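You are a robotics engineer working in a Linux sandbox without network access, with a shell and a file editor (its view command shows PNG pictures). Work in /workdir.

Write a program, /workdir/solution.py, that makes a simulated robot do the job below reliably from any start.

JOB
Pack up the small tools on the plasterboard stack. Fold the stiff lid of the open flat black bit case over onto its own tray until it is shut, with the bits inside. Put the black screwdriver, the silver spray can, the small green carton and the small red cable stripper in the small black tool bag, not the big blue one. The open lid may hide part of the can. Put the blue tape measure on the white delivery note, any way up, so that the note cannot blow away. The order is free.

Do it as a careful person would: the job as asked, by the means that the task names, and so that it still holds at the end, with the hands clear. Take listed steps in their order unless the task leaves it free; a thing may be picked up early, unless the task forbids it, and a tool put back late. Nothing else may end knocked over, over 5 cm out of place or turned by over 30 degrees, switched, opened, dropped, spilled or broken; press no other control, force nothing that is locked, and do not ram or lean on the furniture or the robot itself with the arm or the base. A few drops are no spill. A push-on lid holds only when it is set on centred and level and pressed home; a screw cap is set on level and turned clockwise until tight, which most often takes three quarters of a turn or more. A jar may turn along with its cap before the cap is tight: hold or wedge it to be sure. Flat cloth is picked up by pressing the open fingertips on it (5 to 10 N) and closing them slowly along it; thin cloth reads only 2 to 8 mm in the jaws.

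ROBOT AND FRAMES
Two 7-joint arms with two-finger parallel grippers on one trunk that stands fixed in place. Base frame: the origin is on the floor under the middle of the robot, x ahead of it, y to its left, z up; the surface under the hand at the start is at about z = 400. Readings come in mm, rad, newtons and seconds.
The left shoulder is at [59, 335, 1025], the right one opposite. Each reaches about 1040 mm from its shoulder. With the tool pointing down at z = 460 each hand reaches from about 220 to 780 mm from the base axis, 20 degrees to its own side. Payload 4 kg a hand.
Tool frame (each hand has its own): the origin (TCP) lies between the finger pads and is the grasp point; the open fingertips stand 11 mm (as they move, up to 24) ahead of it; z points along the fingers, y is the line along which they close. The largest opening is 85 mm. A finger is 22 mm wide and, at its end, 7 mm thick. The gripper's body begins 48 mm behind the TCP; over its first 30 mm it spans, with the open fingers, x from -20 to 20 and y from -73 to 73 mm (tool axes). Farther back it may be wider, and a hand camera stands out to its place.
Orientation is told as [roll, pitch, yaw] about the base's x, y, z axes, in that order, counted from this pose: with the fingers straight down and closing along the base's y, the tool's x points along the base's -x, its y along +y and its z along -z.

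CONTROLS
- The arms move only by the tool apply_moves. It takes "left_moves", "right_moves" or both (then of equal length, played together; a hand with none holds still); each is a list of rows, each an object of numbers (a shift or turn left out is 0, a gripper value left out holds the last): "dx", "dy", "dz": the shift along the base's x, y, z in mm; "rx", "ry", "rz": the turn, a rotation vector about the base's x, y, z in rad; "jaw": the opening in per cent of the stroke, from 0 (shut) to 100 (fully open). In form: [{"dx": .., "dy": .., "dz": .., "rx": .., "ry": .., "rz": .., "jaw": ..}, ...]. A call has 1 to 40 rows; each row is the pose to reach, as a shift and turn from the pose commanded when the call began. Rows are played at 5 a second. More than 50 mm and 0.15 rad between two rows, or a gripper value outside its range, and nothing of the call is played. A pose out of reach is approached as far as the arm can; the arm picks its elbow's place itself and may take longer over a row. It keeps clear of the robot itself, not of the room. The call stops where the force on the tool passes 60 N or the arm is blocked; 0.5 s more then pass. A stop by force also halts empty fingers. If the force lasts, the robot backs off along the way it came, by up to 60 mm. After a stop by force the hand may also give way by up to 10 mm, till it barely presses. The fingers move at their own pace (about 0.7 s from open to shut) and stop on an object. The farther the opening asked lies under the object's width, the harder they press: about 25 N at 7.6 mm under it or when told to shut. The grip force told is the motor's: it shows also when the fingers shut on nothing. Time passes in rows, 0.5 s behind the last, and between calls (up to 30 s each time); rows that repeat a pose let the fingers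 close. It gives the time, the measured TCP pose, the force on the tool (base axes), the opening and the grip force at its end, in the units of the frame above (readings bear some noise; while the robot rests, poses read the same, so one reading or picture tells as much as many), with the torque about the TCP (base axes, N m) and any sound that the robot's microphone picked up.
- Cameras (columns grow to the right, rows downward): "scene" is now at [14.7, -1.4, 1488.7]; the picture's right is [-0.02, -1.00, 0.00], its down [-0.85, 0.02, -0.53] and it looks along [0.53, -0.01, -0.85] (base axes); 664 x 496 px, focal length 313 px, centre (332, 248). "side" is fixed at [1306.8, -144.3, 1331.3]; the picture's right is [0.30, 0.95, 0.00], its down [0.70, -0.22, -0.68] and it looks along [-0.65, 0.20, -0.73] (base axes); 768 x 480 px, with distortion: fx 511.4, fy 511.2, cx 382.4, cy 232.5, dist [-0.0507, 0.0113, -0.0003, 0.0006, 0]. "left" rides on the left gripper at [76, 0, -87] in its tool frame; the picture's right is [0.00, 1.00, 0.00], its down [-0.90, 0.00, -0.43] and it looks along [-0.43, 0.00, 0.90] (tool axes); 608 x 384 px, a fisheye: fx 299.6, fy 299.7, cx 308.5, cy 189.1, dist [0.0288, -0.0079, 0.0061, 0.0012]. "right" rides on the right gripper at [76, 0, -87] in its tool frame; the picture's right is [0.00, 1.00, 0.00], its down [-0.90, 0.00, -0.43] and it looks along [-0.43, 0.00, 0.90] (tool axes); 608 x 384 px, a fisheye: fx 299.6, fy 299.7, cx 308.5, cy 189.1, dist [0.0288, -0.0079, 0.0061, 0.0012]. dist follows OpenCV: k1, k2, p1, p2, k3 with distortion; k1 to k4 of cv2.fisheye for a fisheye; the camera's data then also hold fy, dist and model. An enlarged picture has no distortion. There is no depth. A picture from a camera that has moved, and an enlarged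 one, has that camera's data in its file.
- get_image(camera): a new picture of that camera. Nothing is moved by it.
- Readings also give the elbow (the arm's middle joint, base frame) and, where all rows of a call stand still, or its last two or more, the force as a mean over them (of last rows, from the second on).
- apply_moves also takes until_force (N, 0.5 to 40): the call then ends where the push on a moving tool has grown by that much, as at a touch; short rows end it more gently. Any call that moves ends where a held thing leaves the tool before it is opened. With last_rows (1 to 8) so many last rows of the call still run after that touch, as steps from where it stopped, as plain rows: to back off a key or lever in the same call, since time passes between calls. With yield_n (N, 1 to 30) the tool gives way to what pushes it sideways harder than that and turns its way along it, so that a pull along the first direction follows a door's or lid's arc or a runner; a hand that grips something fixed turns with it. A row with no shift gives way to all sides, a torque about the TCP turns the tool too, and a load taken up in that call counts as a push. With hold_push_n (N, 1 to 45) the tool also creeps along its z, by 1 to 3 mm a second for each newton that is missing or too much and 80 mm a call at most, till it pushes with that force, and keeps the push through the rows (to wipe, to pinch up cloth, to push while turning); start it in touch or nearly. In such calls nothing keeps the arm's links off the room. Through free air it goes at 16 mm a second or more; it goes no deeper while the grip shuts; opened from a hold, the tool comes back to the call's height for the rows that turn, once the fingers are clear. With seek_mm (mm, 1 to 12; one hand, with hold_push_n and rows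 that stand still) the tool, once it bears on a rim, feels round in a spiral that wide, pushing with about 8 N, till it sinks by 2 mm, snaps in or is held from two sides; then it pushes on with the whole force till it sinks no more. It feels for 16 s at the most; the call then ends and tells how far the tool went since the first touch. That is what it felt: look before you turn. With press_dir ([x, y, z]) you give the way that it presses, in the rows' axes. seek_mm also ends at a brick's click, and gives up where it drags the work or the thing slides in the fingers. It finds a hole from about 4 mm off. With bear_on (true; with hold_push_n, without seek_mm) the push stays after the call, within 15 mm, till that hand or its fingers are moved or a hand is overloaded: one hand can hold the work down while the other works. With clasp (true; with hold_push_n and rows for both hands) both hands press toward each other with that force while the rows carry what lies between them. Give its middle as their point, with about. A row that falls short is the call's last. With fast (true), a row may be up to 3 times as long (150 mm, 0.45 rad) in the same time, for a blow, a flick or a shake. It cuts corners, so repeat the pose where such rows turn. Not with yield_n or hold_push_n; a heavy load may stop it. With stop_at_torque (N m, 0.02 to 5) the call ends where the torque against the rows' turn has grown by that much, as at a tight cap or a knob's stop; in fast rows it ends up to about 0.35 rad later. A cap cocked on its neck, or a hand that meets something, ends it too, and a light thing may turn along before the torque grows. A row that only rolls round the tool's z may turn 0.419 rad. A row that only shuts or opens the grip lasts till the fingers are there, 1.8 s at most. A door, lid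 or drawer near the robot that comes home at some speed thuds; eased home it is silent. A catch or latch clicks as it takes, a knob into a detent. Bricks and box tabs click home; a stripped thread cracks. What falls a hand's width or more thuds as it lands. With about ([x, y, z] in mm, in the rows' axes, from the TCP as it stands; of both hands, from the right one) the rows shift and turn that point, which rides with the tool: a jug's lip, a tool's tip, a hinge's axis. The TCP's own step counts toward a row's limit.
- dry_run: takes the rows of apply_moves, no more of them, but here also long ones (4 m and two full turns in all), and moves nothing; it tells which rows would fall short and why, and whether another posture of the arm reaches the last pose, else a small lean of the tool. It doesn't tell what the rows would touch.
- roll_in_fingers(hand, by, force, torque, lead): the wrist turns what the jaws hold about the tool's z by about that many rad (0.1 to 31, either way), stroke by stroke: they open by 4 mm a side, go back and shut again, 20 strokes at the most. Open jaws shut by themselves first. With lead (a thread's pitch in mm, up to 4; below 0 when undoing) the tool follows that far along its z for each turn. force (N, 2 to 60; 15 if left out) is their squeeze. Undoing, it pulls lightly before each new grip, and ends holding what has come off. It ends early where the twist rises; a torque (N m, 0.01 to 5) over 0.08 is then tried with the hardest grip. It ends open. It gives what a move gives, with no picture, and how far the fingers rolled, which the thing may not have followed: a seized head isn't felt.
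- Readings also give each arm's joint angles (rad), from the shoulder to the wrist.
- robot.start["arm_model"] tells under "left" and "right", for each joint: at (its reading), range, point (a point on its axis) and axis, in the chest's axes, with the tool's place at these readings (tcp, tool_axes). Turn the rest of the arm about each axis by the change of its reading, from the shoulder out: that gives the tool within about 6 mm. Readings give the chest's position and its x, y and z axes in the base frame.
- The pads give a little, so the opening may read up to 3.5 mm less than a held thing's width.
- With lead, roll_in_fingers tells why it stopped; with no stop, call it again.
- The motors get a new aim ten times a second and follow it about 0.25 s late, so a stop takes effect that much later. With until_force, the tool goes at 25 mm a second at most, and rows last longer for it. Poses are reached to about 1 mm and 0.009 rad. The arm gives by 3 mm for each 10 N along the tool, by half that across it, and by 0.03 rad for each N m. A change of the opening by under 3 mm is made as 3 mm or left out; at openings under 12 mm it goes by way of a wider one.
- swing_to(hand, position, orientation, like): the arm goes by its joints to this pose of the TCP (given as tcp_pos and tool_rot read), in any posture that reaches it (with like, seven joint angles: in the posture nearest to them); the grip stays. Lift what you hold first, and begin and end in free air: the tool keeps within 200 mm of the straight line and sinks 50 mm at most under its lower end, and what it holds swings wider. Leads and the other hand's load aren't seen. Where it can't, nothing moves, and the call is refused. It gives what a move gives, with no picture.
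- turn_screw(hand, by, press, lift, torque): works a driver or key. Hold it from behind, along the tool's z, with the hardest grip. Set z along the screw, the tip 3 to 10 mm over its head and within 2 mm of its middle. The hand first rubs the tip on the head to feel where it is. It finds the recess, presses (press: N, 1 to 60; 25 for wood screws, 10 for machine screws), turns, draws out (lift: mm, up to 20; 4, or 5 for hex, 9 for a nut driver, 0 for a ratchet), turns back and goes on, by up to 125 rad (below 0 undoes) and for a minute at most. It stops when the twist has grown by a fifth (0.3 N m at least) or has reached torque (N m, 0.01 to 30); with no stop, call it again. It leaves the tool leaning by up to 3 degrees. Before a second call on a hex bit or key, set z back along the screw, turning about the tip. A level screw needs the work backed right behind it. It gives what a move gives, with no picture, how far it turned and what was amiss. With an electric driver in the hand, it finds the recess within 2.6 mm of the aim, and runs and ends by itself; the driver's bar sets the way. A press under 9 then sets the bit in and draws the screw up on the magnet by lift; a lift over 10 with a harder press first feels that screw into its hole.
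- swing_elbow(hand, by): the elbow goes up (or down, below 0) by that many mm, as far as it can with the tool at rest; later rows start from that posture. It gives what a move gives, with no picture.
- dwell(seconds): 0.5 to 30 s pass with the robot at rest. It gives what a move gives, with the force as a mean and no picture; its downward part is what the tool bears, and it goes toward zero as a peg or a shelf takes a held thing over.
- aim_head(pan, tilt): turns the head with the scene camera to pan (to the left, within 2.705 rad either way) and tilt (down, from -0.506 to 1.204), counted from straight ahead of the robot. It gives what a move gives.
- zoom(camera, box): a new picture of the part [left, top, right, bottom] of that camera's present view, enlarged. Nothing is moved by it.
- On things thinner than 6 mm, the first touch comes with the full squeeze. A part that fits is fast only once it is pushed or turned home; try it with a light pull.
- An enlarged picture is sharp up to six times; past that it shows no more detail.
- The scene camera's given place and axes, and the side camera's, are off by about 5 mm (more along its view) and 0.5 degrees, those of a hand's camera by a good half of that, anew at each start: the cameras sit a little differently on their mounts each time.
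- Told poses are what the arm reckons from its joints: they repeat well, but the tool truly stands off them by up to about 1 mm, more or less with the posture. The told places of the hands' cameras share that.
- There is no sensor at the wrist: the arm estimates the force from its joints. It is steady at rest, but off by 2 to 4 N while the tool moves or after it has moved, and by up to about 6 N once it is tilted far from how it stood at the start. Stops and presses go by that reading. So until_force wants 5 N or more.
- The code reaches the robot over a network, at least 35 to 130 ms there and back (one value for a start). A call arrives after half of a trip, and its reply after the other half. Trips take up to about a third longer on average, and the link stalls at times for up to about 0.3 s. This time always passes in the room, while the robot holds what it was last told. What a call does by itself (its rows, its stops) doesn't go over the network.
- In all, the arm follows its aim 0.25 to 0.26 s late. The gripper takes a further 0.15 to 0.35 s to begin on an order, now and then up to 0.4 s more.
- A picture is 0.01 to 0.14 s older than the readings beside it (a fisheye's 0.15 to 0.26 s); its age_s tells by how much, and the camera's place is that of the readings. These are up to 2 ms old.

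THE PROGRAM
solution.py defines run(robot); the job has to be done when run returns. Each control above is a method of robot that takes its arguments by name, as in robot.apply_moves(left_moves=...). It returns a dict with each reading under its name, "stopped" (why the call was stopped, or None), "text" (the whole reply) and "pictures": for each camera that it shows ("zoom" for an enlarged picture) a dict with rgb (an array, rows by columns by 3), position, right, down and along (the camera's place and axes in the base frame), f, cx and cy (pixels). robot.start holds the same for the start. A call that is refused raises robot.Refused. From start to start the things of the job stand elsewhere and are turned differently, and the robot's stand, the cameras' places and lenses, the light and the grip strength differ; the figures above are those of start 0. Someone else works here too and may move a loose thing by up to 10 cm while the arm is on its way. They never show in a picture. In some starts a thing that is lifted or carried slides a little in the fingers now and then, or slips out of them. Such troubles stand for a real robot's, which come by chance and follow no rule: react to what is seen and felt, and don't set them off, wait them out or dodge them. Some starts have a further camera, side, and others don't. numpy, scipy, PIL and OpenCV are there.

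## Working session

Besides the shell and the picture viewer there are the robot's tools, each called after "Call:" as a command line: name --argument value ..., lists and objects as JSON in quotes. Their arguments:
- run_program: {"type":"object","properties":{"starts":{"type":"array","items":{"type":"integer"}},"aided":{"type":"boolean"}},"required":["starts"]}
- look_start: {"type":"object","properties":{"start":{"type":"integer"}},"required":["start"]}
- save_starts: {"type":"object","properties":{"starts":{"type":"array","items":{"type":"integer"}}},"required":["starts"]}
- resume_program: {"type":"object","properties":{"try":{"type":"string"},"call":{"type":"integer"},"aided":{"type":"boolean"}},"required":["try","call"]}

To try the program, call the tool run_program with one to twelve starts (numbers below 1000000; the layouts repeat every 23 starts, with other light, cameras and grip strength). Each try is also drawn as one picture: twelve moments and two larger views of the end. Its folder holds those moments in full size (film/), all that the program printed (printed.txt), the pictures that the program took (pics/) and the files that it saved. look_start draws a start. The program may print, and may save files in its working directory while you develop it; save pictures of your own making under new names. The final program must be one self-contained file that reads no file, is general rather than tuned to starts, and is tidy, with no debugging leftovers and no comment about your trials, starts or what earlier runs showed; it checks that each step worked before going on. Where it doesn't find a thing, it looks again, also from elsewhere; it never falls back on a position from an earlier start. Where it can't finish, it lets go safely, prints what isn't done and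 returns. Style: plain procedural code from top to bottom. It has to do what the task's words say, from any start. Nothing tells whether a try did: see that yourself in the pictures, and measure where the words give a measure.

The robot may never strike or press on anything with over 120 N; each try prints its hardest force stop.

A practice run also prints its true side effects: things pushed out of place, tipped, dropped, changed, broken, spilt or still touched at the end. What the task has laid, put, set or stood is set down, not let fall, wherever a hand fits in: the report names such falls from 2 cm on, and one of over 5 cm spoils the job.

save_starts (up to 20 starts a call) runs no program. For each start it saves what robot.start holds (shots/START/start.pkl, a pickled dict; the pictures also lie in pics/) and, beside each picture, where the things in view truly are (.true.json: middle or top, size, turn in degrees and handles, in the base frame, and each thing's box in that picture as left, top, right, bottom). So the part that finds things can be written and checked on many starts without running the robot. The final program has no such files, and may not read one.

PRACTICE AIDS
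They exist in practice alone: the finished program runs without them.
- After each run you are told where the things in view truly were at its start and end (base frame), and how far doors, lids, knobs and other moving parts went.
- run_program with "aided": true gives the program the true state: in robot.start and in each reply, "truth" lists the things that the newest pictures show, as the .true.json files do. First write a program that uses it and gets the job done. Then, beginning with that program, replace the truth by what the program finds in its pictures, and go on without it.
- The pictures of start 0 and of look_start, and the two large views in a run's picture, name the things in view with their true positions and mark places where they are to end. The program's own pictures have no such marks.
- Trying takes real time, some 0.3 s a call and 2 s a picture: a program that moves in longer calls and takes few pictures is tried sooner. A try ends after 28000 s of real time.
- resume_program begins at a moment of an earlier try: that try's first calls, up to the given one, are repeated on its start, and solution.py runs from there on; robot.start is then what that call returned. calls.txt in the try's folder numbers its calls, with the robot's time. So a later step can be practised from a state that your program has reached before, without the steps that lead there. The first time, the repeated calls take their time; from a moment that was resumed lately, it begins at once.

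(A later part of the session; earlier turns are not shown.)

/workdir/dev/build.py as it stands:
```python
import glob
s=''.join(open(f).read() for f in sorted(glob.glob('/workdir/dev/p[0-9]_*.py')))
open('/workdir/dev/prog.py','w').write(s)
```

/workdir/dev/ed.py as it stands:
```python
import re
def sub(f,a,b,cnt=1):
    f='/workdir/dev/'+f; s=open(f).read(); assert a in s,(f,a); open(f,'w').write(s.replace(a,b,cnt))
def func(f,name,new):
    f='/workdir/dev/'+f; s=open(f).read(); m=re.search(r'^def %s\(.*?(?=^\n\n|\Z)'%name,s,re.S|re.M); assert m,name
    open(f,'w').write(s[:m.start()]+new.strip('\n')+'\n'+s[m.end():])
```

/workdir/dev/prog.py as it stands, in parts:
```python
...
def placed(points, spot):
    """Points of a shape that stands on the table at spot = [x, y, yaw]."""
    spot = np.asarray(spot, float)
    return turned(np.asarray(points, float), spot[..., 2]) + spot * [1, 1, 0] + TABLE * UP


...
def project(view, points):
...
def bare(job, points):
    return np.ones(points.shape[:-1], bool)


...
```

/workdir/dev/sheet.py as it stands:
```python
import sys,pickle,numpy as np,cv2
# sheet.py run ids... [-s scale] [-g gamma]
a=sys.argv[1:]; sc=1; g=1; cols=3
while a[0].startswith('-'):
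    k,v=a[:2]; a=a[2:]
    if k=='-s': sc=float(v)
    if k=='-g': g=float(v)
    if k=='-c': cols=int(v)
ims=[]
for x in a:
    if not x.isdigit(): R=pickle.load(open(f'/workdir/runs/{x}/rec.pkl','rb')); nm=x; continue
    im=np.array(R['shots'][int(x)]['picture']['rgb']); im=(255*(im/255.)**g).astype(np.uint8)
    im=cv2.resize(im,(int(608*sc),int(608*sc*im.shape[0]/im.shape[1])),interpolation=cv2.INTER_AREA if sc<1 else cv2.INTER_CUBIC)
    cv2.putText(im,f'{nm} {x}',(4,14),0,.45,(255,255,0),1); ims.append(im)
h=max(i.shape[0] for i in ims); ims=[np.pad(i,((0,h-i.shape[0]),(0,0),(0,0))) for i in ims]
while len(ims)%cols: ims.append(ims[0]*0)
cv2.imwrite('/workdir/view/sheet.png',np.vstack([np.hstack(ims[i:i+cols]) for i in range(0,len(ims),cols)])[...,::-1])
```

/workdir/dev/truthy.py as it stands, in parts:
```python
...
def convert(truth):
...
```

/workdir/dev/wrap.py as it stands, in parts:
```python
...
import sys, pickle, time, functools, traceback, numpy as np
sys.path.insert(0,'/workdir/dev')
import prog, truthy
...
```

```bash
cd /workdir; cat > dev/summ.sh <<'E'
for r in "$@"; do echo -n "$(basename $r)"; awk '/> deliver/{printf " | %s:",substr($3,1,4)} /< touch_down/{printf " %.0f",$3} /give_up_load None/{printf " GIVEUP"} /< take False/{printf " TAKEFAIL"} /> survey/{printf " S"} /< shut_case/{printf " case:%s",$3}' $r/log.txt; echo; done
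E
sh dev/summ.sh runs/011_*; awk '/> shut_case/{f=1} /< shut_case/{print;exit} f' runs/011_start15/log.txt | cut -c1-260 | head -30
```

```text
011_start11 S case:True | tape: 7 | scre: 26 21 | stri: GIVEUP S TAKEFAIL TAKEFAIL 30 22 | can: 8 37 45 37 | cart: 41 40 28 61 32
011_start12 S case:True | tape: 1 | scre: 30 23 | stri: 32 29 32 28 | can: -0 25 25 24 | cart: 41 39 28 57 28
011_start13 S case:True | tape: TAKEFAIL TAKEFAIL TAKEFAIL TAKEFAIL TAKEFAIL 0 | scre: 38 31 | stri: TAKEFAIL S TAKEFAIL S TAKEFAIL S TAKEFAIL S TAKEFAIL S TAKEFAIL S TAKEFAIL S TAKEFAIL | can: -0 25 40 43 25 | cart: 1 58 57 78 75 57
011_start14 S case:True | tape: 0 | scre: 27 23 | stri: 30 39 30 38 33 | can: 0 35 33 25 30 25 | cart: 7 GIVEUP S 41 40 58 41
011_start15 S case:True | tape: 1 0 | scre: 11 | stri: 27 30 14 | can: 29 26 25 40 24 | cart: TAKEFAIL S 42 40 56 40
011_start16 S case:True | tape: 1 | scre: 31 19 | stri: 31 31 30 | can: 0 33 45 34 | cart: 53 72 85 56
011_start17 S case:True | tape: 1 | scre: 26 | stri: 36 | can: 2 30 36 31 | cart: 2 42
011_start18 S case:True | tape: 0 | scre: 24 12 | stri: 27 29 19 | can: 25 31 24 44 24 | cart: TAKEFAIL S 41 56 36 70 32
 > shut_case
    #18 30s apply left n=17 [536.0, 289.0, 648.0] w 85.3 0.1 F [-1.7, 0.6, -1.8] J [-0.1, 1.2, -0.4, 1.5, 0.5, 0.8, -0.3]
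    find case [9] (array([507.27, 294.94,   2.93]), 0, 0) true (array([507.27, 294.94,   2.93]), 0) 0.0s
    #21 33s apply left n=4 [627.0, 270.0, 646.0] w 0.0 28.9 F [-1.2, 0.7, 0.1] J [-0.1, 1.3, -0.4, 1.0, 0.5, 1.1, -0.2]
    #22 34s apply left n=4 [628.0, 269.0, 511.0] w 0.0 29.1 F [-1.2, 0.1, -1.3] J [-0.0, 1.6, -0.4, 0.9, 0.5, 1.0, -0.1]
    #23 40s apply left n=28 [483.0, 300.0, 456.0] w 0.0 29.6 F [-0.7, 1.1, 0.1] J [-0.1, 1.5, -0.2, 1.4, 0.6, 0.5, -0.3]
    #24 43s apply left n=14 [482.0, 300.0, 448.0] w 0.0 27.8 F [-3.3, 1.6, 2.8] J [-0.1, 1.5, -0.2, 1.4, 0.6, 0.5, -0.4] stopped in row 8 (left hand): the force on the tool changed by as much as was asked; the commanded pose now li
    #25 45s apply left n=14 [484.0, 299.0, 448.0] w 0.0 27.7 F [-1.9, 1.0, 3.9] J [-0.1, 1.5, -0.2, 1.4, 0.6, 0.5, -0.4] stopped in row 9 (left hand): the force on the tool changed by as much as was asked; the commanded pose now li
    #26 47s apply left n=5 [482.0, 300.0, 599.0] w 0.0 29.3 F [-1.4, 1.1, -1.4] J [-0.1, 1.2, -0.3, 1.6, 0.5, 0.6, -0.3]
    #27 49s apply left n=1 [482.0, 300.0, 599.0] w 84.8 0.1 F [-1.4, 1.1, -1.3] J [-0.1, 1.2, -0.3, 1.6, 0.5, 0.6, -0.3]
    find case [10] (array([441.13, 311.43,   2.87]), 6, 0) true (array([441.13, 311.43,   2.87]), 6) 0.0s
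 < shut_case True cpu 0.7
```

```bash
cd /workdir; awk '/> deliver stripper/{f=1} /> deliver can/{exit} f' runs/011_start13/log.txt | grep -v "> choose" | cut -c1-200 | head -32
```

```text
 > deliver stripper
    > take stripper
       < choose_plan None cpu 2.3
       #130 169s apply left n=23 [300.0, 600.0, 949.0] w 85.2 0.1 F [0.2, -0.2, 0.2] J [-0.8, 0.2, 0.0, 1.9, 0.0, 1.0, -0.0]
    < take False cpu 2.3
    > locate stripper
       > survey
          #131 172s apply right n=15 [675.0, -387.0, 867.0] w 85.2 0.2 F [1.1, -1.4, 0.8] J [-0.2, 0.7, -0.2, 1.5, 0.3, 0.7, -0.3]
          #133 175s apply right n=11 [371.0, -324.0, 861.0] w 85.2 0.0 F [0.1, -1.4, 0.9] J [-0.1, 0.2, -0.2, 2.3, 0.2, 0.4, -0.5]
          #135 179s apply right n=12 [300.0, -600.0, 950.0] w 85.2 0.0 F [0.1, 0.4, 0.3] J [-0.8, 0.2, 0.1, 1.9, -0.0, 1.0, 0.0]
          #136 184s apply left n=23 [773.0, 82.0, 864.0] w 85.2 0.2 F [-0.1, 0.0, -1.2] J [0.3, 1.1, -0.3, 0.8, 0.4, 1.0, -0.3]
          #138 187s apply left n=11 [470.0, 147.0, 861.0] w 85.2 0.1 F [-0.1, 1.4, 0.4] J [0.2, 0.5, -0.3, 1.9, 0.3, 0.6, -0.5]
          #140 191s apply left n=18 [299.0, 600.0, 950.0] w 85.2 0.1 F [0.5, 0.2, 1.3] J [-0.8, 0.2, 0.1, 1.9, -0.0, 1.0, 0.0]
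       < survey None cpu 0.2
       find stripper [28, 29, 30, 31, 33, 34, 35, 36] (array([740. , 121. ,  -0.8]), 0, 0) true (array([740. , 121. ,  -0.8]), 0) 0.0s
    < locate True cpu 0.2
    > take stripper
       < choose_plan None cpu 2.0
    < take False cpu 2.0
    > locate stripper
       > survey
          #147 199s apply right n=15 [676.0, -387.0, 866.0] w 85.2 0.0 F [0.9, -1.6, 1.0] J [-0.1, 0.7, -0.1, 1.5, 0.2, 0.7, -0.3]
          #149 202s apply right n=11 [371.0, -324.0, 861.0] w 85.2 0.0 F [-0.3, -0.1, 0.9] J [-0.0, 0.2, -0.1, 2.3, 0.2, 0.4, -0.4]
          #151 206s apply right n=12 [301.0, -599.0, 950.0] w 85.2 0.1 F [-0.9, -1.0, 0.7] J [-0.7, 0.2, 0.2, 1.9, -0.1, 1.0, 0.1]
          #152 211s apply left n=23 [774.0, 83.0, 864.0] w 85.2 0.1 F [-1.1, -0.1, 0.0] J [0.3, 1.0, -0.2, 0.8, 0.3, 1.0, -0.3]
          #154 214s apply left n=11 [470.0, 147.0, 861.0] w 85.2 0.0 F [-0.5, 0.2, 0.1] J [0.3, 0.5, -0.3, 1.9, 0.3, 0.6, -0.5]
          #156 218s apply left n=18 [300.0, 600.0, 949.0] w 85.2 0.1 F [-0.1, 0.2, 1.0] J [-0.7, 0.2, 0.1, 1.9, -0.0, 1.0, 0.0]
       < survey None cpu 0.2
       find stripper [37, 38, 39, 40, 42, 43, 44, 45] (array([740. , 121. ,  -0.8]), 0, 0) true (array([740. , 121. ,  -0.8]), 0) 0.0s
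    < locate True cpu 0.2
    > take stripper
       < choose_plan None cpu 2.1
```

```bash
cd /workdir; awk '/> deliver tape/{f=1} /> deliver screw/{exit} f' runs/011_start13/log.txt | grep -v "> choose" | cut -c1-330 | sed -n 1,14p; echo ...; awk '/> deliver stripper/{f=1} /> deliver can/{exit} f' runs/011_start11/log.txt | grep -v "> choose" | awk '/> survey/{s=1} /< survey/{s=0} !s' | sed 's/ J \[[^]]*\]//' | cut -c1-330 | sed -n 9,48p
```

```text
 > deliver tape
    > take tape
          dry: right hand would fall short: row 20, 21 (row 20: joint 7 at its end (1 is at the shoulder); short by 4.0 mm and 0.454 rad; another posture of the arm reaches the last pos
       < choose_plan ('right', 0.8, array([ 3.45, -0.  , 53.99,  3.14,  0.37,  0.  ]), None) cpu 0.1
       #31 53s apply right n=18 [698.0, -372.0, 569.0] w 85.2 0.0 F [0.7, 0.2, 0.7] J [-0.4, 1.4, -0.5, 1.3, 0.3, 0.4, 0.9]
       find tape [11] (array([ 700.  , -370.  ,   -2.37]), 0, 0) true (array([ 700.  , -370.  ,   -2.37]), 0) 0.0s
       < choose_plan ('right', 0.6, array([ 3.45, -0.  , 53.99,  3.14,  0.37,  0.  ]), None) cpu 0.1
       #35 55s apply right n=4 [697.0, -373.0, 497.0] w 60.4 0.1 F [-0.1, 0.2, 0.6] J [-0.4, 1.6, -0.5, 1.2, 0.4, 0.3, 0.9]
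       find tape [12] (array([ 700.  , -370.  ,   -2.37]), 0, 0) true (array([ 700.  , -370.  ,   -2.37]), 0) 0.0s
       #37 57s apply right n=11 [697.0, -372.0, 479.0] w 60.4 0.1 F [-1.7, 0.2, -0.3] J [-0.4, 1.6, -0.5, 1.1, 0.4, 0.3, 0.9] stopped in row 6 (right hand): the force on the tool changed by as much as was asked; the commanded pose now l
       #38 58s apply right n=1 [697.0, -372.0, 479.0] w 60.4 0.0 F [-2.4, 0.6, 0.2] J [-0.4, 1.6, -0.5, 1.1, 0.4, 0.3, 0.9]
       #39 59s apply right n=3 [698.0, -372.0, 554.0] w 60.4 0.1 F [-0.6, -2.6, -0.1] J [-0.4, 1.4, -0.5, 1.2, 0.3, 0.4, 0.9]
    < take False cpu 0.2
    > take tape
...
       #82 127s apply left n=8 [712.0, 85.0, 429.0] w 58.3 0.0 F [1.7, 0.2, -2.1]
       #83 129s apply left n=1 [712.0, 86.0, 429.0] w 29.9 21.8 F [1.7, 0.2, -2.1]
       #84 130s apply left n=5 [711.0, 86.0, 455.0] w 29.9 22.7 F [1.4, -0.2, -1.9]
    < take True cpu 2.2
    > put_in_bag
       > carry_over
          #86 133s apply left n=14 [734.0, 118.0, 637.0] w 22.0 0.0 F [1.4, 0.9, -0.7] heard: thud stopped in row 6 (left hand): the held thing left the tool; the commanded pose is now the measured one
       < carry_over None cpu 0.0
    < put_in_bag False cpu 0.0
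    > give_up_load
       #87 134s apply left n=1 [734.0, 118.0, 637.0] w 43.9 0.0 F [1.6, 0.9, -0.5]
       #88 136s apply left n=6 [734.0, 118.0, 737.0] w 43.9 0.0 F [0.3, -0.7, -0.6]
       #89 137s apply left n=1 [734.0, 118.0, 737.0] w 85.3 0.0 F [0.2, -0.8, -0.6]
    < give_up_load None cpu 0.0
    > locate stripper
       < survey None cpu 0.2
       find stripper [20, 21, 22, 23, 25, 26, 27, 28] (array([718.  ,  91.  ,   0.47]), 0, 0) true (array([718.  ,  91.  ,   0.47]), 0) 0.0s
    < locate True cpu 0.2
    > take stripper
       < choose_plan ('left', 1.1, array([-8.52,  0.  , 28.13,  0.  ,  0.58,  0.  ]), None) cpu 1.1
       #109 173s apply left n=25 [711.0, 87.0, 547.0] w 85.3 0.0 F [0.8, 0.4, -0.3]
       find stripper [29] (array([718.  ,  91.  ,   0.47]), 0, 0) true (array([718.  ,  91.  ,   0.47]), 0) 0.0s
       < choose_plan ('left', 0.6, array([-8.52,  0.  , 28.13,  0.  ,  0.58,  0.  ]), None) cpu 1.1
       #113 176s apply left n=5 [709.0, 87.0, 456.0] w 58.3 0.1 F [1.3, -0.8, -1.2]
       find stripper [30] (array([718.  ,  91.  ,   0.47]), 0, 0) true (array([718.  ,  91.  ,   0.47]), 0) 0.0s
       #115 178s apply left n=8 [711.0, 87.0, 429.0] w 58.3 0.1 F [0.8, -0.8, -0.1]
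       #116 180s apply left n=1 [711.0, 87.0, 429.0] w 29.9 22.5 F [0.8, -0.8, -0.2]
       #117 182s apply left n=5 [711.0, 87.0, 454.0] w 19.1 0.1 F [0.5, -1.6, -0.7] stopped in row 5 (left hand): the held thing left the tool; the commanded pose is now the measured one
       #118 184s apply left n=1 [711.0, 88.0, 454.0] w 43.9 0.1 F [0.6, -1.4, -0.7]
       #119 185s apply left n=6 [711.0, 88.0, 554.0] w 43.9 0.0 F [-0.7, -0.8, -1.3]
       #120 187s apply left n=1 [711.0, 88.0, 554.0] w 85.3 0.0 F [-0.6, -0.7, -1.4]
    < take False cpu 2.3
    > take stripper
       < choose_plan ('left', 0.6, array([-8.52,  0.  , 28.13,  0.  ,  0.58,  0.  ]), None) cpu 1.1
       #123 189s apply left n=3 [711.0, 87.0, 554.0] w 85.3 0.1 F [-1.0, -0.4, -1.3]
       find stripper [31] (array([719.  ,  92.  ,   0.47]), 0, 0) true (array([719.  ,  92.  ,   0.47]), 0) 0.0s
       < choose_plan ('left', 0.6, array([-8.52,  0.  , 28.13,  0.  ,  0.58,  0.  ]), None) cpu 1.1
       #127 192s apply left n=5 [711.0, 89.0, 456.0] w 58.3 0.1 F [0.3, -0.1, -0.4]
       find stripper [32] (array([719.  ,  92.  ,   0.47]), 0, 0) true (array([719.  ,  92.  ,   0.47]), 0) 0.0s
       #129 194s apply left n=8 [712.0, 89.0, 428.0] w 58.3 0.0 F [1.2, -1.5, -0.9]
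```

```bash
cd /workdir; awk '/> deliver carton/{f=1} f' runs/011_start14/log.txt | grep -v "> choose" | awk '/> survey/{s=1} /< survey/{s=0} !s' | sed 's/ J \[[^]]*\]//' | cut -c1-330 | sed -n 1,48p; for s in 15 18; do awk '/> deliver carton/{f=1} f' runs/011_start$s/log.txt | grep -v "> choose" | sed 's/ J \[[^]]*\]//' | cut -c1-250 | sed -n 1,10p; done
```

```text
 > deliver carton
    > take carton
          #170 300s apply left n=20 [300.0, 600.0, 950.0] w 85.1 0.0 F [0.4, -0.2, -0.3]
       < choose_plan ('right', 8.5, array([-2.45,  0.  , 35.73,  3.14, -0.35,  0.  ]), array([607.  ,  74.13,   1.57])) cpu 2.2
       #173 304s apply right n=17 [409.0, -317.0, 563.0] w 85.1 0.2 F [-1.0, -0.4, 1.2]
       find carton [28] (array([ 407.  , -319.  ,   -2.48]), 0, 0) true (array([ 407.  , -319.  ,   -2.48]), 0) 0.0s
       < choose_plan ('right', 7.9, array([-2.45,  0.  , 35.73,  3.14, -0.35,  0.  ]), array([607.  ,  74.13,   1.57])) cpu 2.4
       #177 309s apply right n=5 [408.0, -318.0, 470.0] w 78.4 0.0 F [0.1, -0.5, -0.1]
       find carton [29] (array([ 407.  , -319.  ,   -2.48]), 0, 0) true (array([ 407.  , -319.  ,   -2.48]), 0) 0.0s
       #179 311s apply right n=9 [409.0, -318.0, 436.0] w 78.4 0.0 F [0.1, -0.1, 1.9]
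       #180 313s apply right n=1 [409.0, -318.0, 436.0] w 49.3 28.2 F [0.3, -0.5, 2.2]
       #181 315s apply right n=5 [409.0, -317.0, 462.0] w 49.3 28.2 F [-0.4, 0.3, -1.7]
    < take True cpu 4.7
    > put_on_table
       > carry_over
          #183 320s apply right n=21 [607.0, 72.0, 460.0] w 49.3 27.7 F [-0.3, -1.3, -1.3]
       < carry_over [607.    71.68 435.73  -1.57  -0.35   0.  ] cpu 0.0
       #184 321s apply right n=2 [607.0, 72.0, 461.0] w 49.3 27.9 F [0.5, -2.1, -1.4]
       > touch_down
          #185 322s apply right n=3 [607.0, 71.0, 461.0] w 49.3 27.8 F [-0.3, -2.2, -0.4]
          #186 324s apply right n=15 [607.0, 72.0, 442.0] w 49.3 27.5 F [0.6, -0.2, -1.1] stopped in row 9 (right hand): the force on the tool changed by as much as was asked; the commanded pose now l
       < touch_down 6.5683096233551055 cpu 0.0
       #187 325s apply right n=1 [607.0, 72.0, 443.0] w 63.6 0.0 F [0.7, -0.9, 0.6]
       #188 327s apply right n=6 [606.0, 72.0, 543.0] w 63.6 0.0 F [-0.3, -0.3, 0.8]
       #189 328s apply right n=1 [606.0, 72.0, 542.0] w 85.1 0.1 F [-0.2, -0.7, 0.7]
       find carton [30] (array([606.  ,  74.  ,   1.55]), 0, 0) true (array([606.  ,  74.  ,   1.55]), 0) 0.0s
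    < put_on_table True cpu 0.1
    > take carton
          #191 336s apply right n=29 [300.0, -600.0, 950.0] w 85.1 0.2 F [-0.1, 0.6, -0.6]
       < choose_plan ('left', 4.5, array([ 4.51, -0.  , 34.57,  3.14,  0.68,  0.  ]), None) cpu 1.2
       #194 341s apply left n=24 [606.0, 78.0, 553.0] w 85.1 0.0 F [-0.7, 0.0, 0.5]
       find carton [31] (array([606.  ,  74.  ,   1.55]), 0, 0) true (array([606.  ,  74.  ,   1.55]), 0) 0.0s
       < choose_plan ('left', 3.8, array([ 4.51, -0.  , 34.57,  3.14,  0.68,  0.  ]), None) cpu 1.2
       #198 344s apply left n=4 [606.0, 80.0, 470.0] w 78.4 0.1 F [-0.4, -0.6, -0.2]
       find carton [32] (array([606.  ,  74.  ,   1.55]), 0, 0) true (array([606.  ,  74.  ,   1.55]), 0) 0.0s
       #200 346s apply left n=9 [607.0, 78.0, 435.0] w 78.4 0.0 F [-1.1, 0.0, 1.4]
       #201 348s apply left n=1 [606.0, 78.0, 435.0] w 49.3 27.9 F [-1.9, 0.0, 3.5]
       #202 350s apply left n=5 [606.0, 78.0, 461.0] w 49.3 28.0 F [-0.3, -0.4, -3.0]
    < take True cpu 2.4
    > put_in_bag
       > carry_over
          #204 352s apply left n=13 [672.0, 148.0, 613.0] w 38.9 0.0 F [0.0, -0.9, 0.5] heard: thud stopped in row 6 (left hand): the held thing left the tool; the commanded pose is now the measured one
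       < carry_over None cpu 0.0
    < put_in_bag False cpu 0.0
    > give_up_load
       #205 353s apply left n=1 [672.0, 148.0, 613.0] w 63.6 0.2 F [-0.2, -0.6, 0.1]
       #206 354s apply left n=6 [672.0, 147.0, 713.0] w 63.6 0.1 F [-0.4, -0.7, -0.2]
       #207 356s apply left n=1 [672.0, 147.0, 713.0] w 85.1 0.1 F [-0.3, -0.7, -0.2]
 > deliver carton
    > take carton
          dry: left hand would fall short: row 15, 16, 17, 18 (row 15: joint 2, 7 at its end (1 is at the shoulder); short by 4.0 mm and 0.297 rad; another posture of the arm reaches th
          dry: left hand would fall short: row 16, 17, 18, 19 (row 16: joint 7 at its end (1 is at the shoulder); short by 21.0 mm and 2.793 rad; another posture of the arm reaches the 
          dry: left hand would fall short: row 15 (row 15: joint 2, 4 at its end (1 is at the shoulder); short by 34.0 mm and 5.411 rad; another posture of the arm reaches the last pose
          dry: left hand would fall short: row 16, 17, 18, 19 (row 16: joint 7 at its end (1 is at the shoulder); short by 21.0 mm and 2.775 rad; another posture of the arm reaches the 
          dry: left hand would fall short: row 16, 17, 18, 19 (row 16: joint 7 at its end (1 is at the shoulder); short by 21.0 mm and 2.74 rad; another posture of the arm reaches the l
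          dry: left hand would fall short: row 16, 17, 18, 19 (row 16: joint 7 at its end (1 is at the shoulder); short by 20.0 mm and 2.74 rad; another posture of the arm reaches the l
          dry: left hand would fall short: row 16, 17, 18, 19 (row 16: joint 7 at its end (1 is at the shoulder); short by 21.0 mm and 2.758 rad; another posture of the arm reaches the 
          dry: left hand would fall short: row 16, 17, 18, 19 (row 16: joint 7 at its end (1 is at the shoulder); short by 20.0 mm and 2.74 rad; another posture of the arm reaches the l
 > deliver carton
    > take carton
          dry: left hand would fall short: row 16, 17, 18, 19 (row 16: joint 7 at its end (1 is at the shoulder); short by 27.0 mm and 3.054 rad; another posture of the arm reaches the 
          dry: left hand would fall short: row 16, 17, 18, 19 (row 16: joint 7 at its end (1 is at the shoulder); short by 27.0 mm and 3.002 rad; another posture of the arm reaches the 
          dry: left hand would fall short: row 16, 17, 18, 19 (row 16: joint 7 at its end (1 is at the shoulder); short by 28.0 mm and 3.037 rad; another posture of the arm reaches the 
          dry: left hand would fall short: row 16, 17, 18, 19 (row 16: joint 5, 7 at its end (1 is at the shoulder); short by 6.0 mm and 0.593 rad; another posture of the arm reaches th
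          dry: left hand would fall short: row 16, 17, 18, 19 (row 16: joint 7 at its end (1 is at the shoulder); short by 27.0 mm and 3.002 rad; another posture of the arm reaches the 
          dry: left hand would fall short: row 16, 17, 18, 19 (row 16: joint 7 at its end (1 is at the shoulder); short by 28.0 mm and 3.019 rad; another posture of the arm reaches the 
          dry: left hand would fall short: row 16, 17, 18, 19 (row 16: joint 7 at its end (1 is at the shoulder); short by 27.0 mm and 3.054 rad; another posture of the arm reaches the 
       < choose_plan ('left', 5.9, array([18.25, -0.  , 35.38,  3.14,  0.47,  0.  ]), None) cpu 1.4
```

```bash
cd /workdir; grep "find " runs/011_start14/log.txt | tail -8 | cut -c1-120; python3 dev/sheet.py -g 0.8 -c 2 011_start13 11 12 011_start14 30 32 $(grep "find carton" runs/011_start14/log.txt | tail -2 | head -1 | sed 's/.*carton \[\([0-9]*\)\].*/\1/') 10
```

```text
       find carton [29] (array([ 407.  , -319.  ,   -2.48]), 0, 0) true (array([ 407.  , -319.  ,   -2.48]), 0) 0.0s
       find carton [30] (array([606.  ,  74.  ,   1.55]), 0, 0) true (array([606.  ,  74.  ,   1.55]), 0) 0.0s
       find carton [31] (array([606.  ,  74.  ,   1.55]), 0, 0) true (array([606.  ,  74.  ,   1.55]), 0) 0.0s
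       find carton [32] (array([606.  ,  74.  ,   1.55]), 0, 0) true (array([606.  ,  74.  ,   1.55]), 0) 0.0s
       find carton [33, 34, 35, 36, 38, 39, 40, 41] (array([644.  ,  97.  ,   1.78]), 0, 0) true (array([644.  ,  97.  ,
       find carton [42] (array([644.  ,  97.  ,   1.78]), 0, 0) true (array([644.  ,  97.  ,   1.78]), 0) 0.0s
       find carton [43] (array([644.  ,  97.  ,   1.78]), 0, 0) true (array([644.  ,  97.  ,   1.78]), 0) 0.0s
       find bag [44] (array([784.  , 357.  ,  -0.68]), 0, 0) true (array([784.  , 357.  ,  -0.68]), 0) 0.0s
```

View /workdir/view/sheet.png

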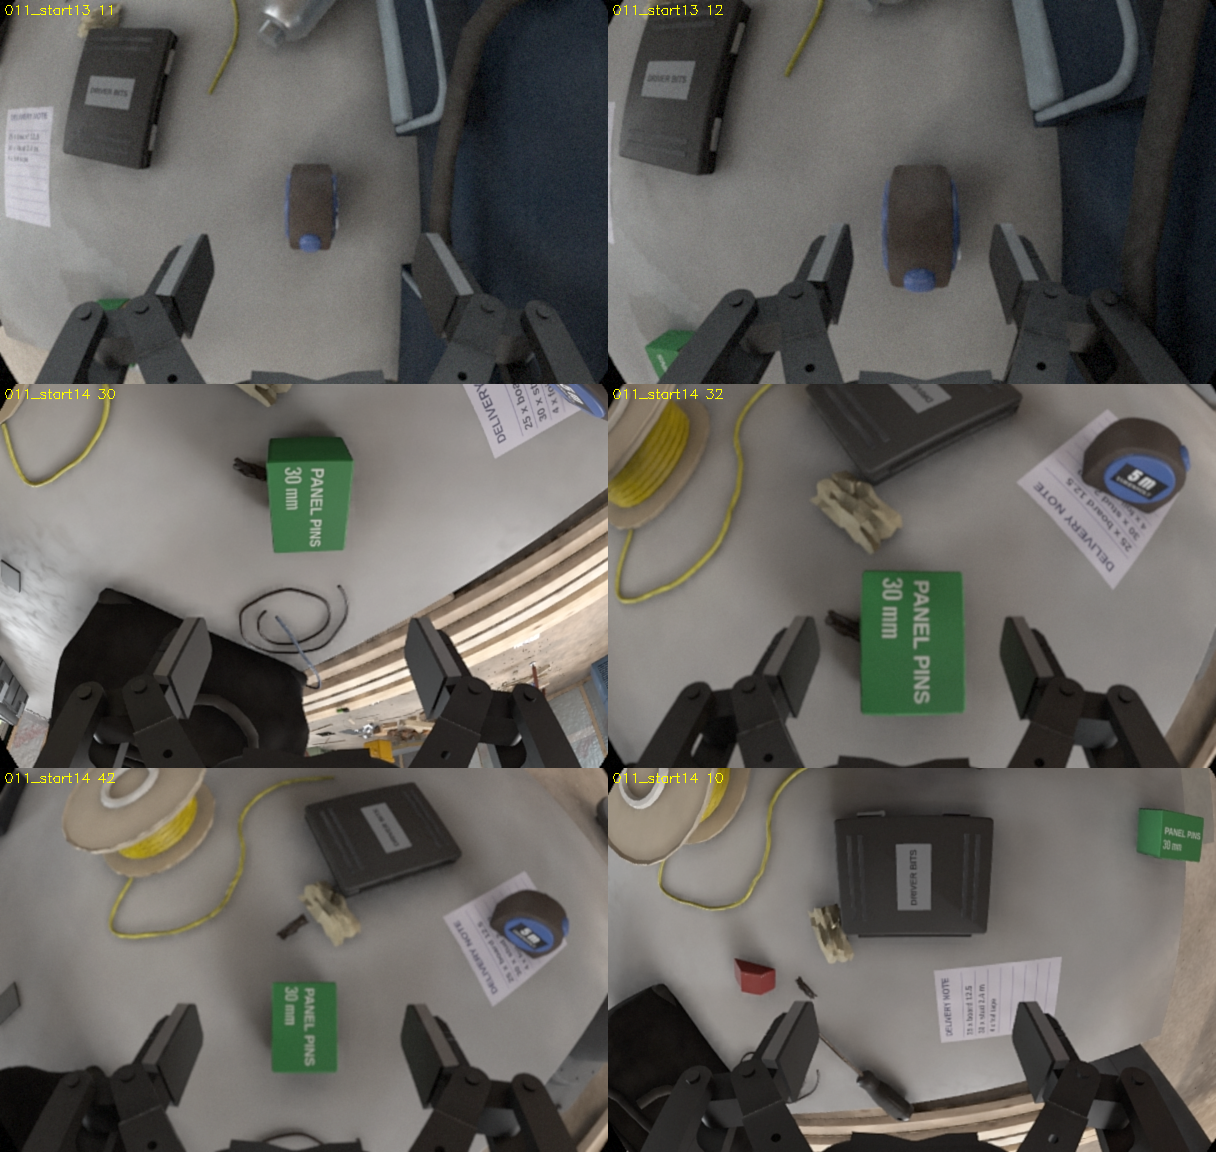

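```bash
cd /workdir
cat > dev/data.py <<'E'
import glob,pickle,sys,numpy as np,cv2
sys.path.insert(0,'/workdir/dev')
import prog,truthy
np.set_printoptions(suppress=True,precision=2,linewidth=200)
def runs(pat='*'): return sorted(f.split('/')[-2] for f in glob.glob(f'/workdir/runs/{pat}/rec.pkl'))
def load(r): return pickle.load(open(f'/workdir/runs/{r}/rec.pkl','rb'))
def first_truth(R):
    T={}
    for s in R['shots'][:9]: T.update(truthy.convert(s['truth']))
    return T
def patch(pic,spot,z,half=(110,70),step=1.,img=None):
    u,v=np.meshgrid(np.arange(-half[0],half[0],step),np.arange(half[1],-half[1],-step))
    P=prog.placed(np.stack([u,v,0*u+z-400],-1),spot); uv=prog.project(pic,P)
    return cv2.remap(np.ascontiguousarray(pic['rgb'] if img is None else img),uv[...,0],uv[...,1],cv2.INTER_LINEAR)
def save(rows,name='a'):
    w=max(sum(i.shape[1] for i in r) for r in rows)
    rows=[np.hstack([np.pad(i,((0,max(j.shape[0] for j in r)-i.shape[0]),(0,0),(0,0))) for i in r]) for r in rows]
    cv2.imwrite(f'/workdir/view/{name}.png',np.vstack([np.pad(r,((0,0),(0,w-r.shape[1]),(0,0))) for r in rows])[...,::-1])
E
cd dev; python3 - <<'E'
from data import *
rows=[]
for r in ['008_start2','009_start0','009_start1','009_start4','010_start5','010_start6','010_start7','011_start13','011_start15','011_start17']:
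    R=load(r); T=first_truth(R)
    rows.append([patch(R['shots'][i]['picture'],T['can']['spot'],426,(105,65),1.1) for i in (0,1,2,3,7,8)])
save(rows)
print({k:(v if k!='rgb' else v.shape) for k,v in R['shots'][0]['picture'].items()}); print({k:(v if k!='rgb' else v.shape) for k,v in R['shots'][7]['picture'].items()})
E
```

```text
{'position': array([ 758. , -320. ,  966.6]), 'right': array([-0.1 , -0.99,  0.  ]), 'down': array([-0.98,  0.1 ,  0.15]), 'along': array([-0.14,  0.01, -0.99]), 'f': 299.6, 'cx': 308.5, 'cy': 189.1, 'fy': 299.7, 'dist': array([ 0.03, -0.01,  0.01,  0.  ]), 'model': 'fisheye', 'age_s': 0.167, 'rgb': (384, 608, 3)}
{'position': array([  11.9,   -6.9, 1486.1]), 'right': array([-0.1 , -0.99,  0.  ]), 'down': array([-0.86,  0.09, -0.5 ]), 'along': array([ 0.5 , -0.05, -0.87]), 'f': 921.8, 'cx': 517.2, 'cy': 348.5, 'age_s': 0.041, 'rgb': (496, 664, 3)}
```

View /workdir/view/a.png

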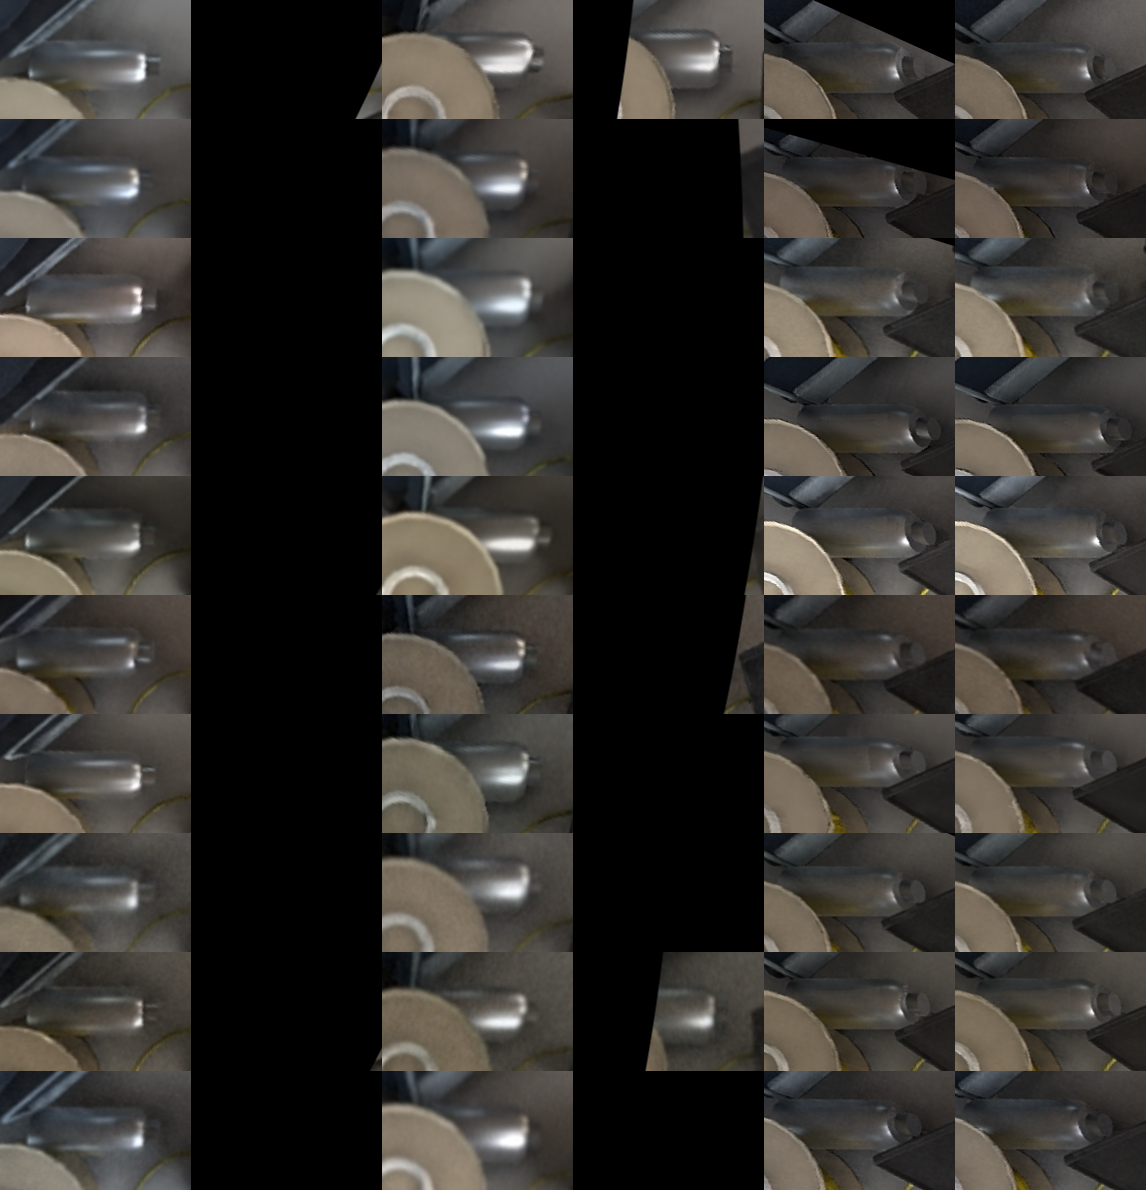

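```bash
cd /workdir/dev; python3 - <<'E'
from data import *
ims=[]
for r in ['011_start11','011_start12','011_start13','011_start14','011_start15','011_start16','011_start17','011_start18']:
    R=load(r)
    F=[f for f in R['finds'] if f['name']=='can' and len(f['views'])==1]
    for f in F[:5]:
        ims.append(patch(R['shots'][f['views'][0]]['picture'],f['truth']['spot'],426,(105,65),.85))
    while len(ims)%5: ims.append(ims[0]*0)
save([ims[i:i+5] for i in range(0,len(ims),5)])
E
```

```text
(no output)
```

View /workdir/view/a.png

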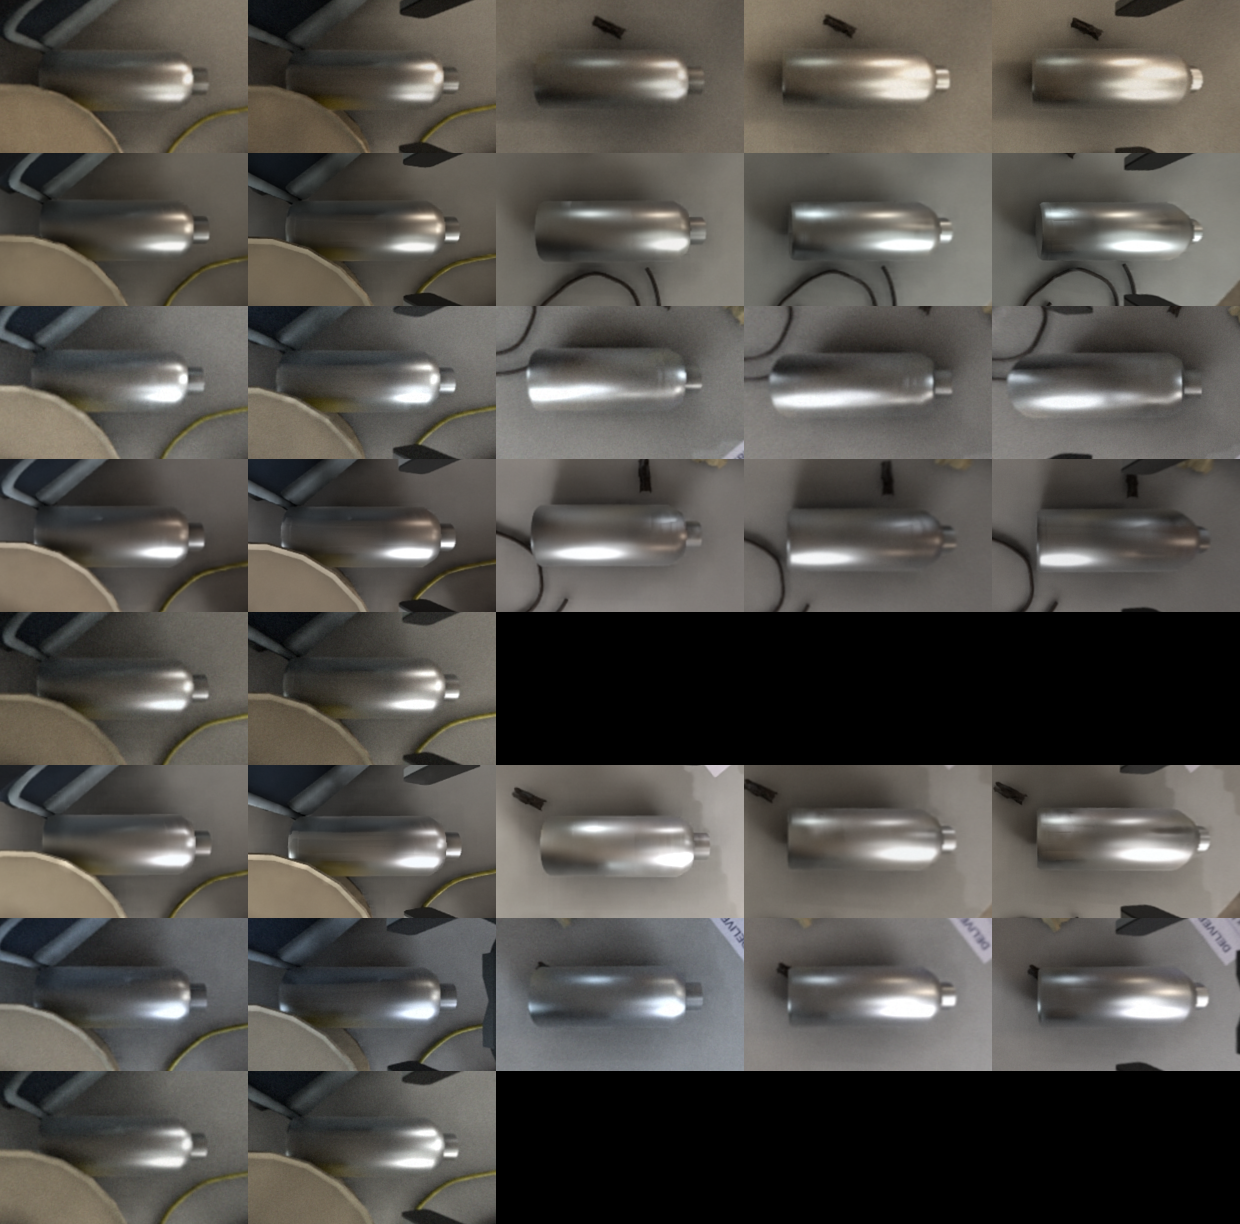

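```bash
cd /workdir/dev; python3 - <<'E'
from ed import *
func('p2_vision.py','prepare','''
def sample(image, pixels):
    """An image's values at any array of pixel places; zero outside it."""
    flat = pixels.reshape(-1, 2)
    padded = np.resize(flat, (len(flat) // 1000 + 1, 1000, 2))
    values = cv2.remap(image, padded, None, cv2.INTER_LINEAR).reshape(-1, *image.shape[2:])
    return values[:len(flat)].reshape(pixels.shape[:-1] + image.shape[2:])


def ramp(values, low, high):
    return np.clip((values - low) / (high - low), 0, 1)


def unhidden(picture, balls):
    """One where a picture shows the room, zero where it shows the robot or nothing."""
    mask = np.zeros(picture["rgb"].shape[:2], np.float32)
    reach = 335 if picture.get("model") == "fisheye" else 9000
    cv2.circle(mask, (int(picture["cx"]), int(picture["cy"])), reach, 1, -1)
    ring = np.array([np.cos(a) * picture["right"] + np.sin(a) * picture["down"] for a in np.arange(10) * np.pi / 5])
    for *middle, radius in balls:
        if (middle - picture["position"]) @ picture["along"] > radius + 12:
            shell = middle + (radius + 2.5) * np.vstack([ring, picture["along"], -picture["along"]])
            cv2.fillConvexPoly(mask, cv2.convexHull(project(picture, shell).astype(np.int32)), 0)
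    return mask


def prepare(picture, balls, centre):
    """Adds maps to a picture: what each pixel looks like against the board round it, and its edges."""
    view, seen = dict(picture), unhidden(picture, balls)
    tone = np.log(cv2.GaussianBlur(np.float32(picture["rgb"]), (0, 0), 1) + 8)
    spread = np.arange(-330, 331, 15)
    pixels = project(view, centre + np.stack(np.meshgrid(spread, spread, 0), -1).reshape(-1, 3))
    tones = sample(tone, pixels)[sample(seen, pixels) > 0.99]
    if len(tones) < 20:
        tones = tone[::8, ::8].reshape(-1, 3)
    tones = tones[np.argsort(tones.sum(1))]
    board = np.median(tones[len(tones) * 4 // 10:len(tones) * 9 // 10], axis=0)
    small, usable = tone[::4, ::4] - board, seen[::4, ::4]
    shade = np.zeros_like(small)
    for width in (12, 8, 6, 6):
        off = small - shade
        weight = (usable * ramp(np.abs(off.mean(-1) + 0.06), 0.27, 0.17) * ramp(np.ptp(off, axis=-1), 0.1, 0.05))[..., None]
        total = cv2.GaussianBlur(weight, (0, 0), width)[..., None] + 0.002
        shade = (cv2.GaussianBlur(weight * small, (0, 0), width) + 0.002 * shade) / total
    off = tone - board - cv2.resize(shade, tone.shape[1::-1])
    view["off"], view["seen"] = off, seen
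    return view
''')
E
python3 build.py; cat > v3.py <<'E'
from data import *
import time
rows=[]
for r,ids in [('011_start13',(0,2,7,11)),('011_start11',(1,3,5,17)),('011_start15',(0,3,6,9)),('009_start1',(2,8,15,19))]:
    R=load(r); a=[];b=[]
    for i in ids:
        s=R['shots'][i]; t=time.time(); v=prog.prepare(s['picture'],s['balls'],s['centre']); 
        rs=lambda im:cv2.resize(im,(320,205),interpolation=cv2.INTER_AREA)
        a.append(rs(np.array(v['rgb']))); L=v['off'].mean(-1,keepdims=True)
        b.append(rs(np.uint8(np.clip(128+120*L+250*(v['off']-L),0,255)*v['seen'][...,None]+(1-v['seen'][...,None])*[80,0,80])))
    rows+=[a,b]
print(time.time()-t)
save(rows)
E
python3 v3.py
```

```text
0.03139138221740723
```

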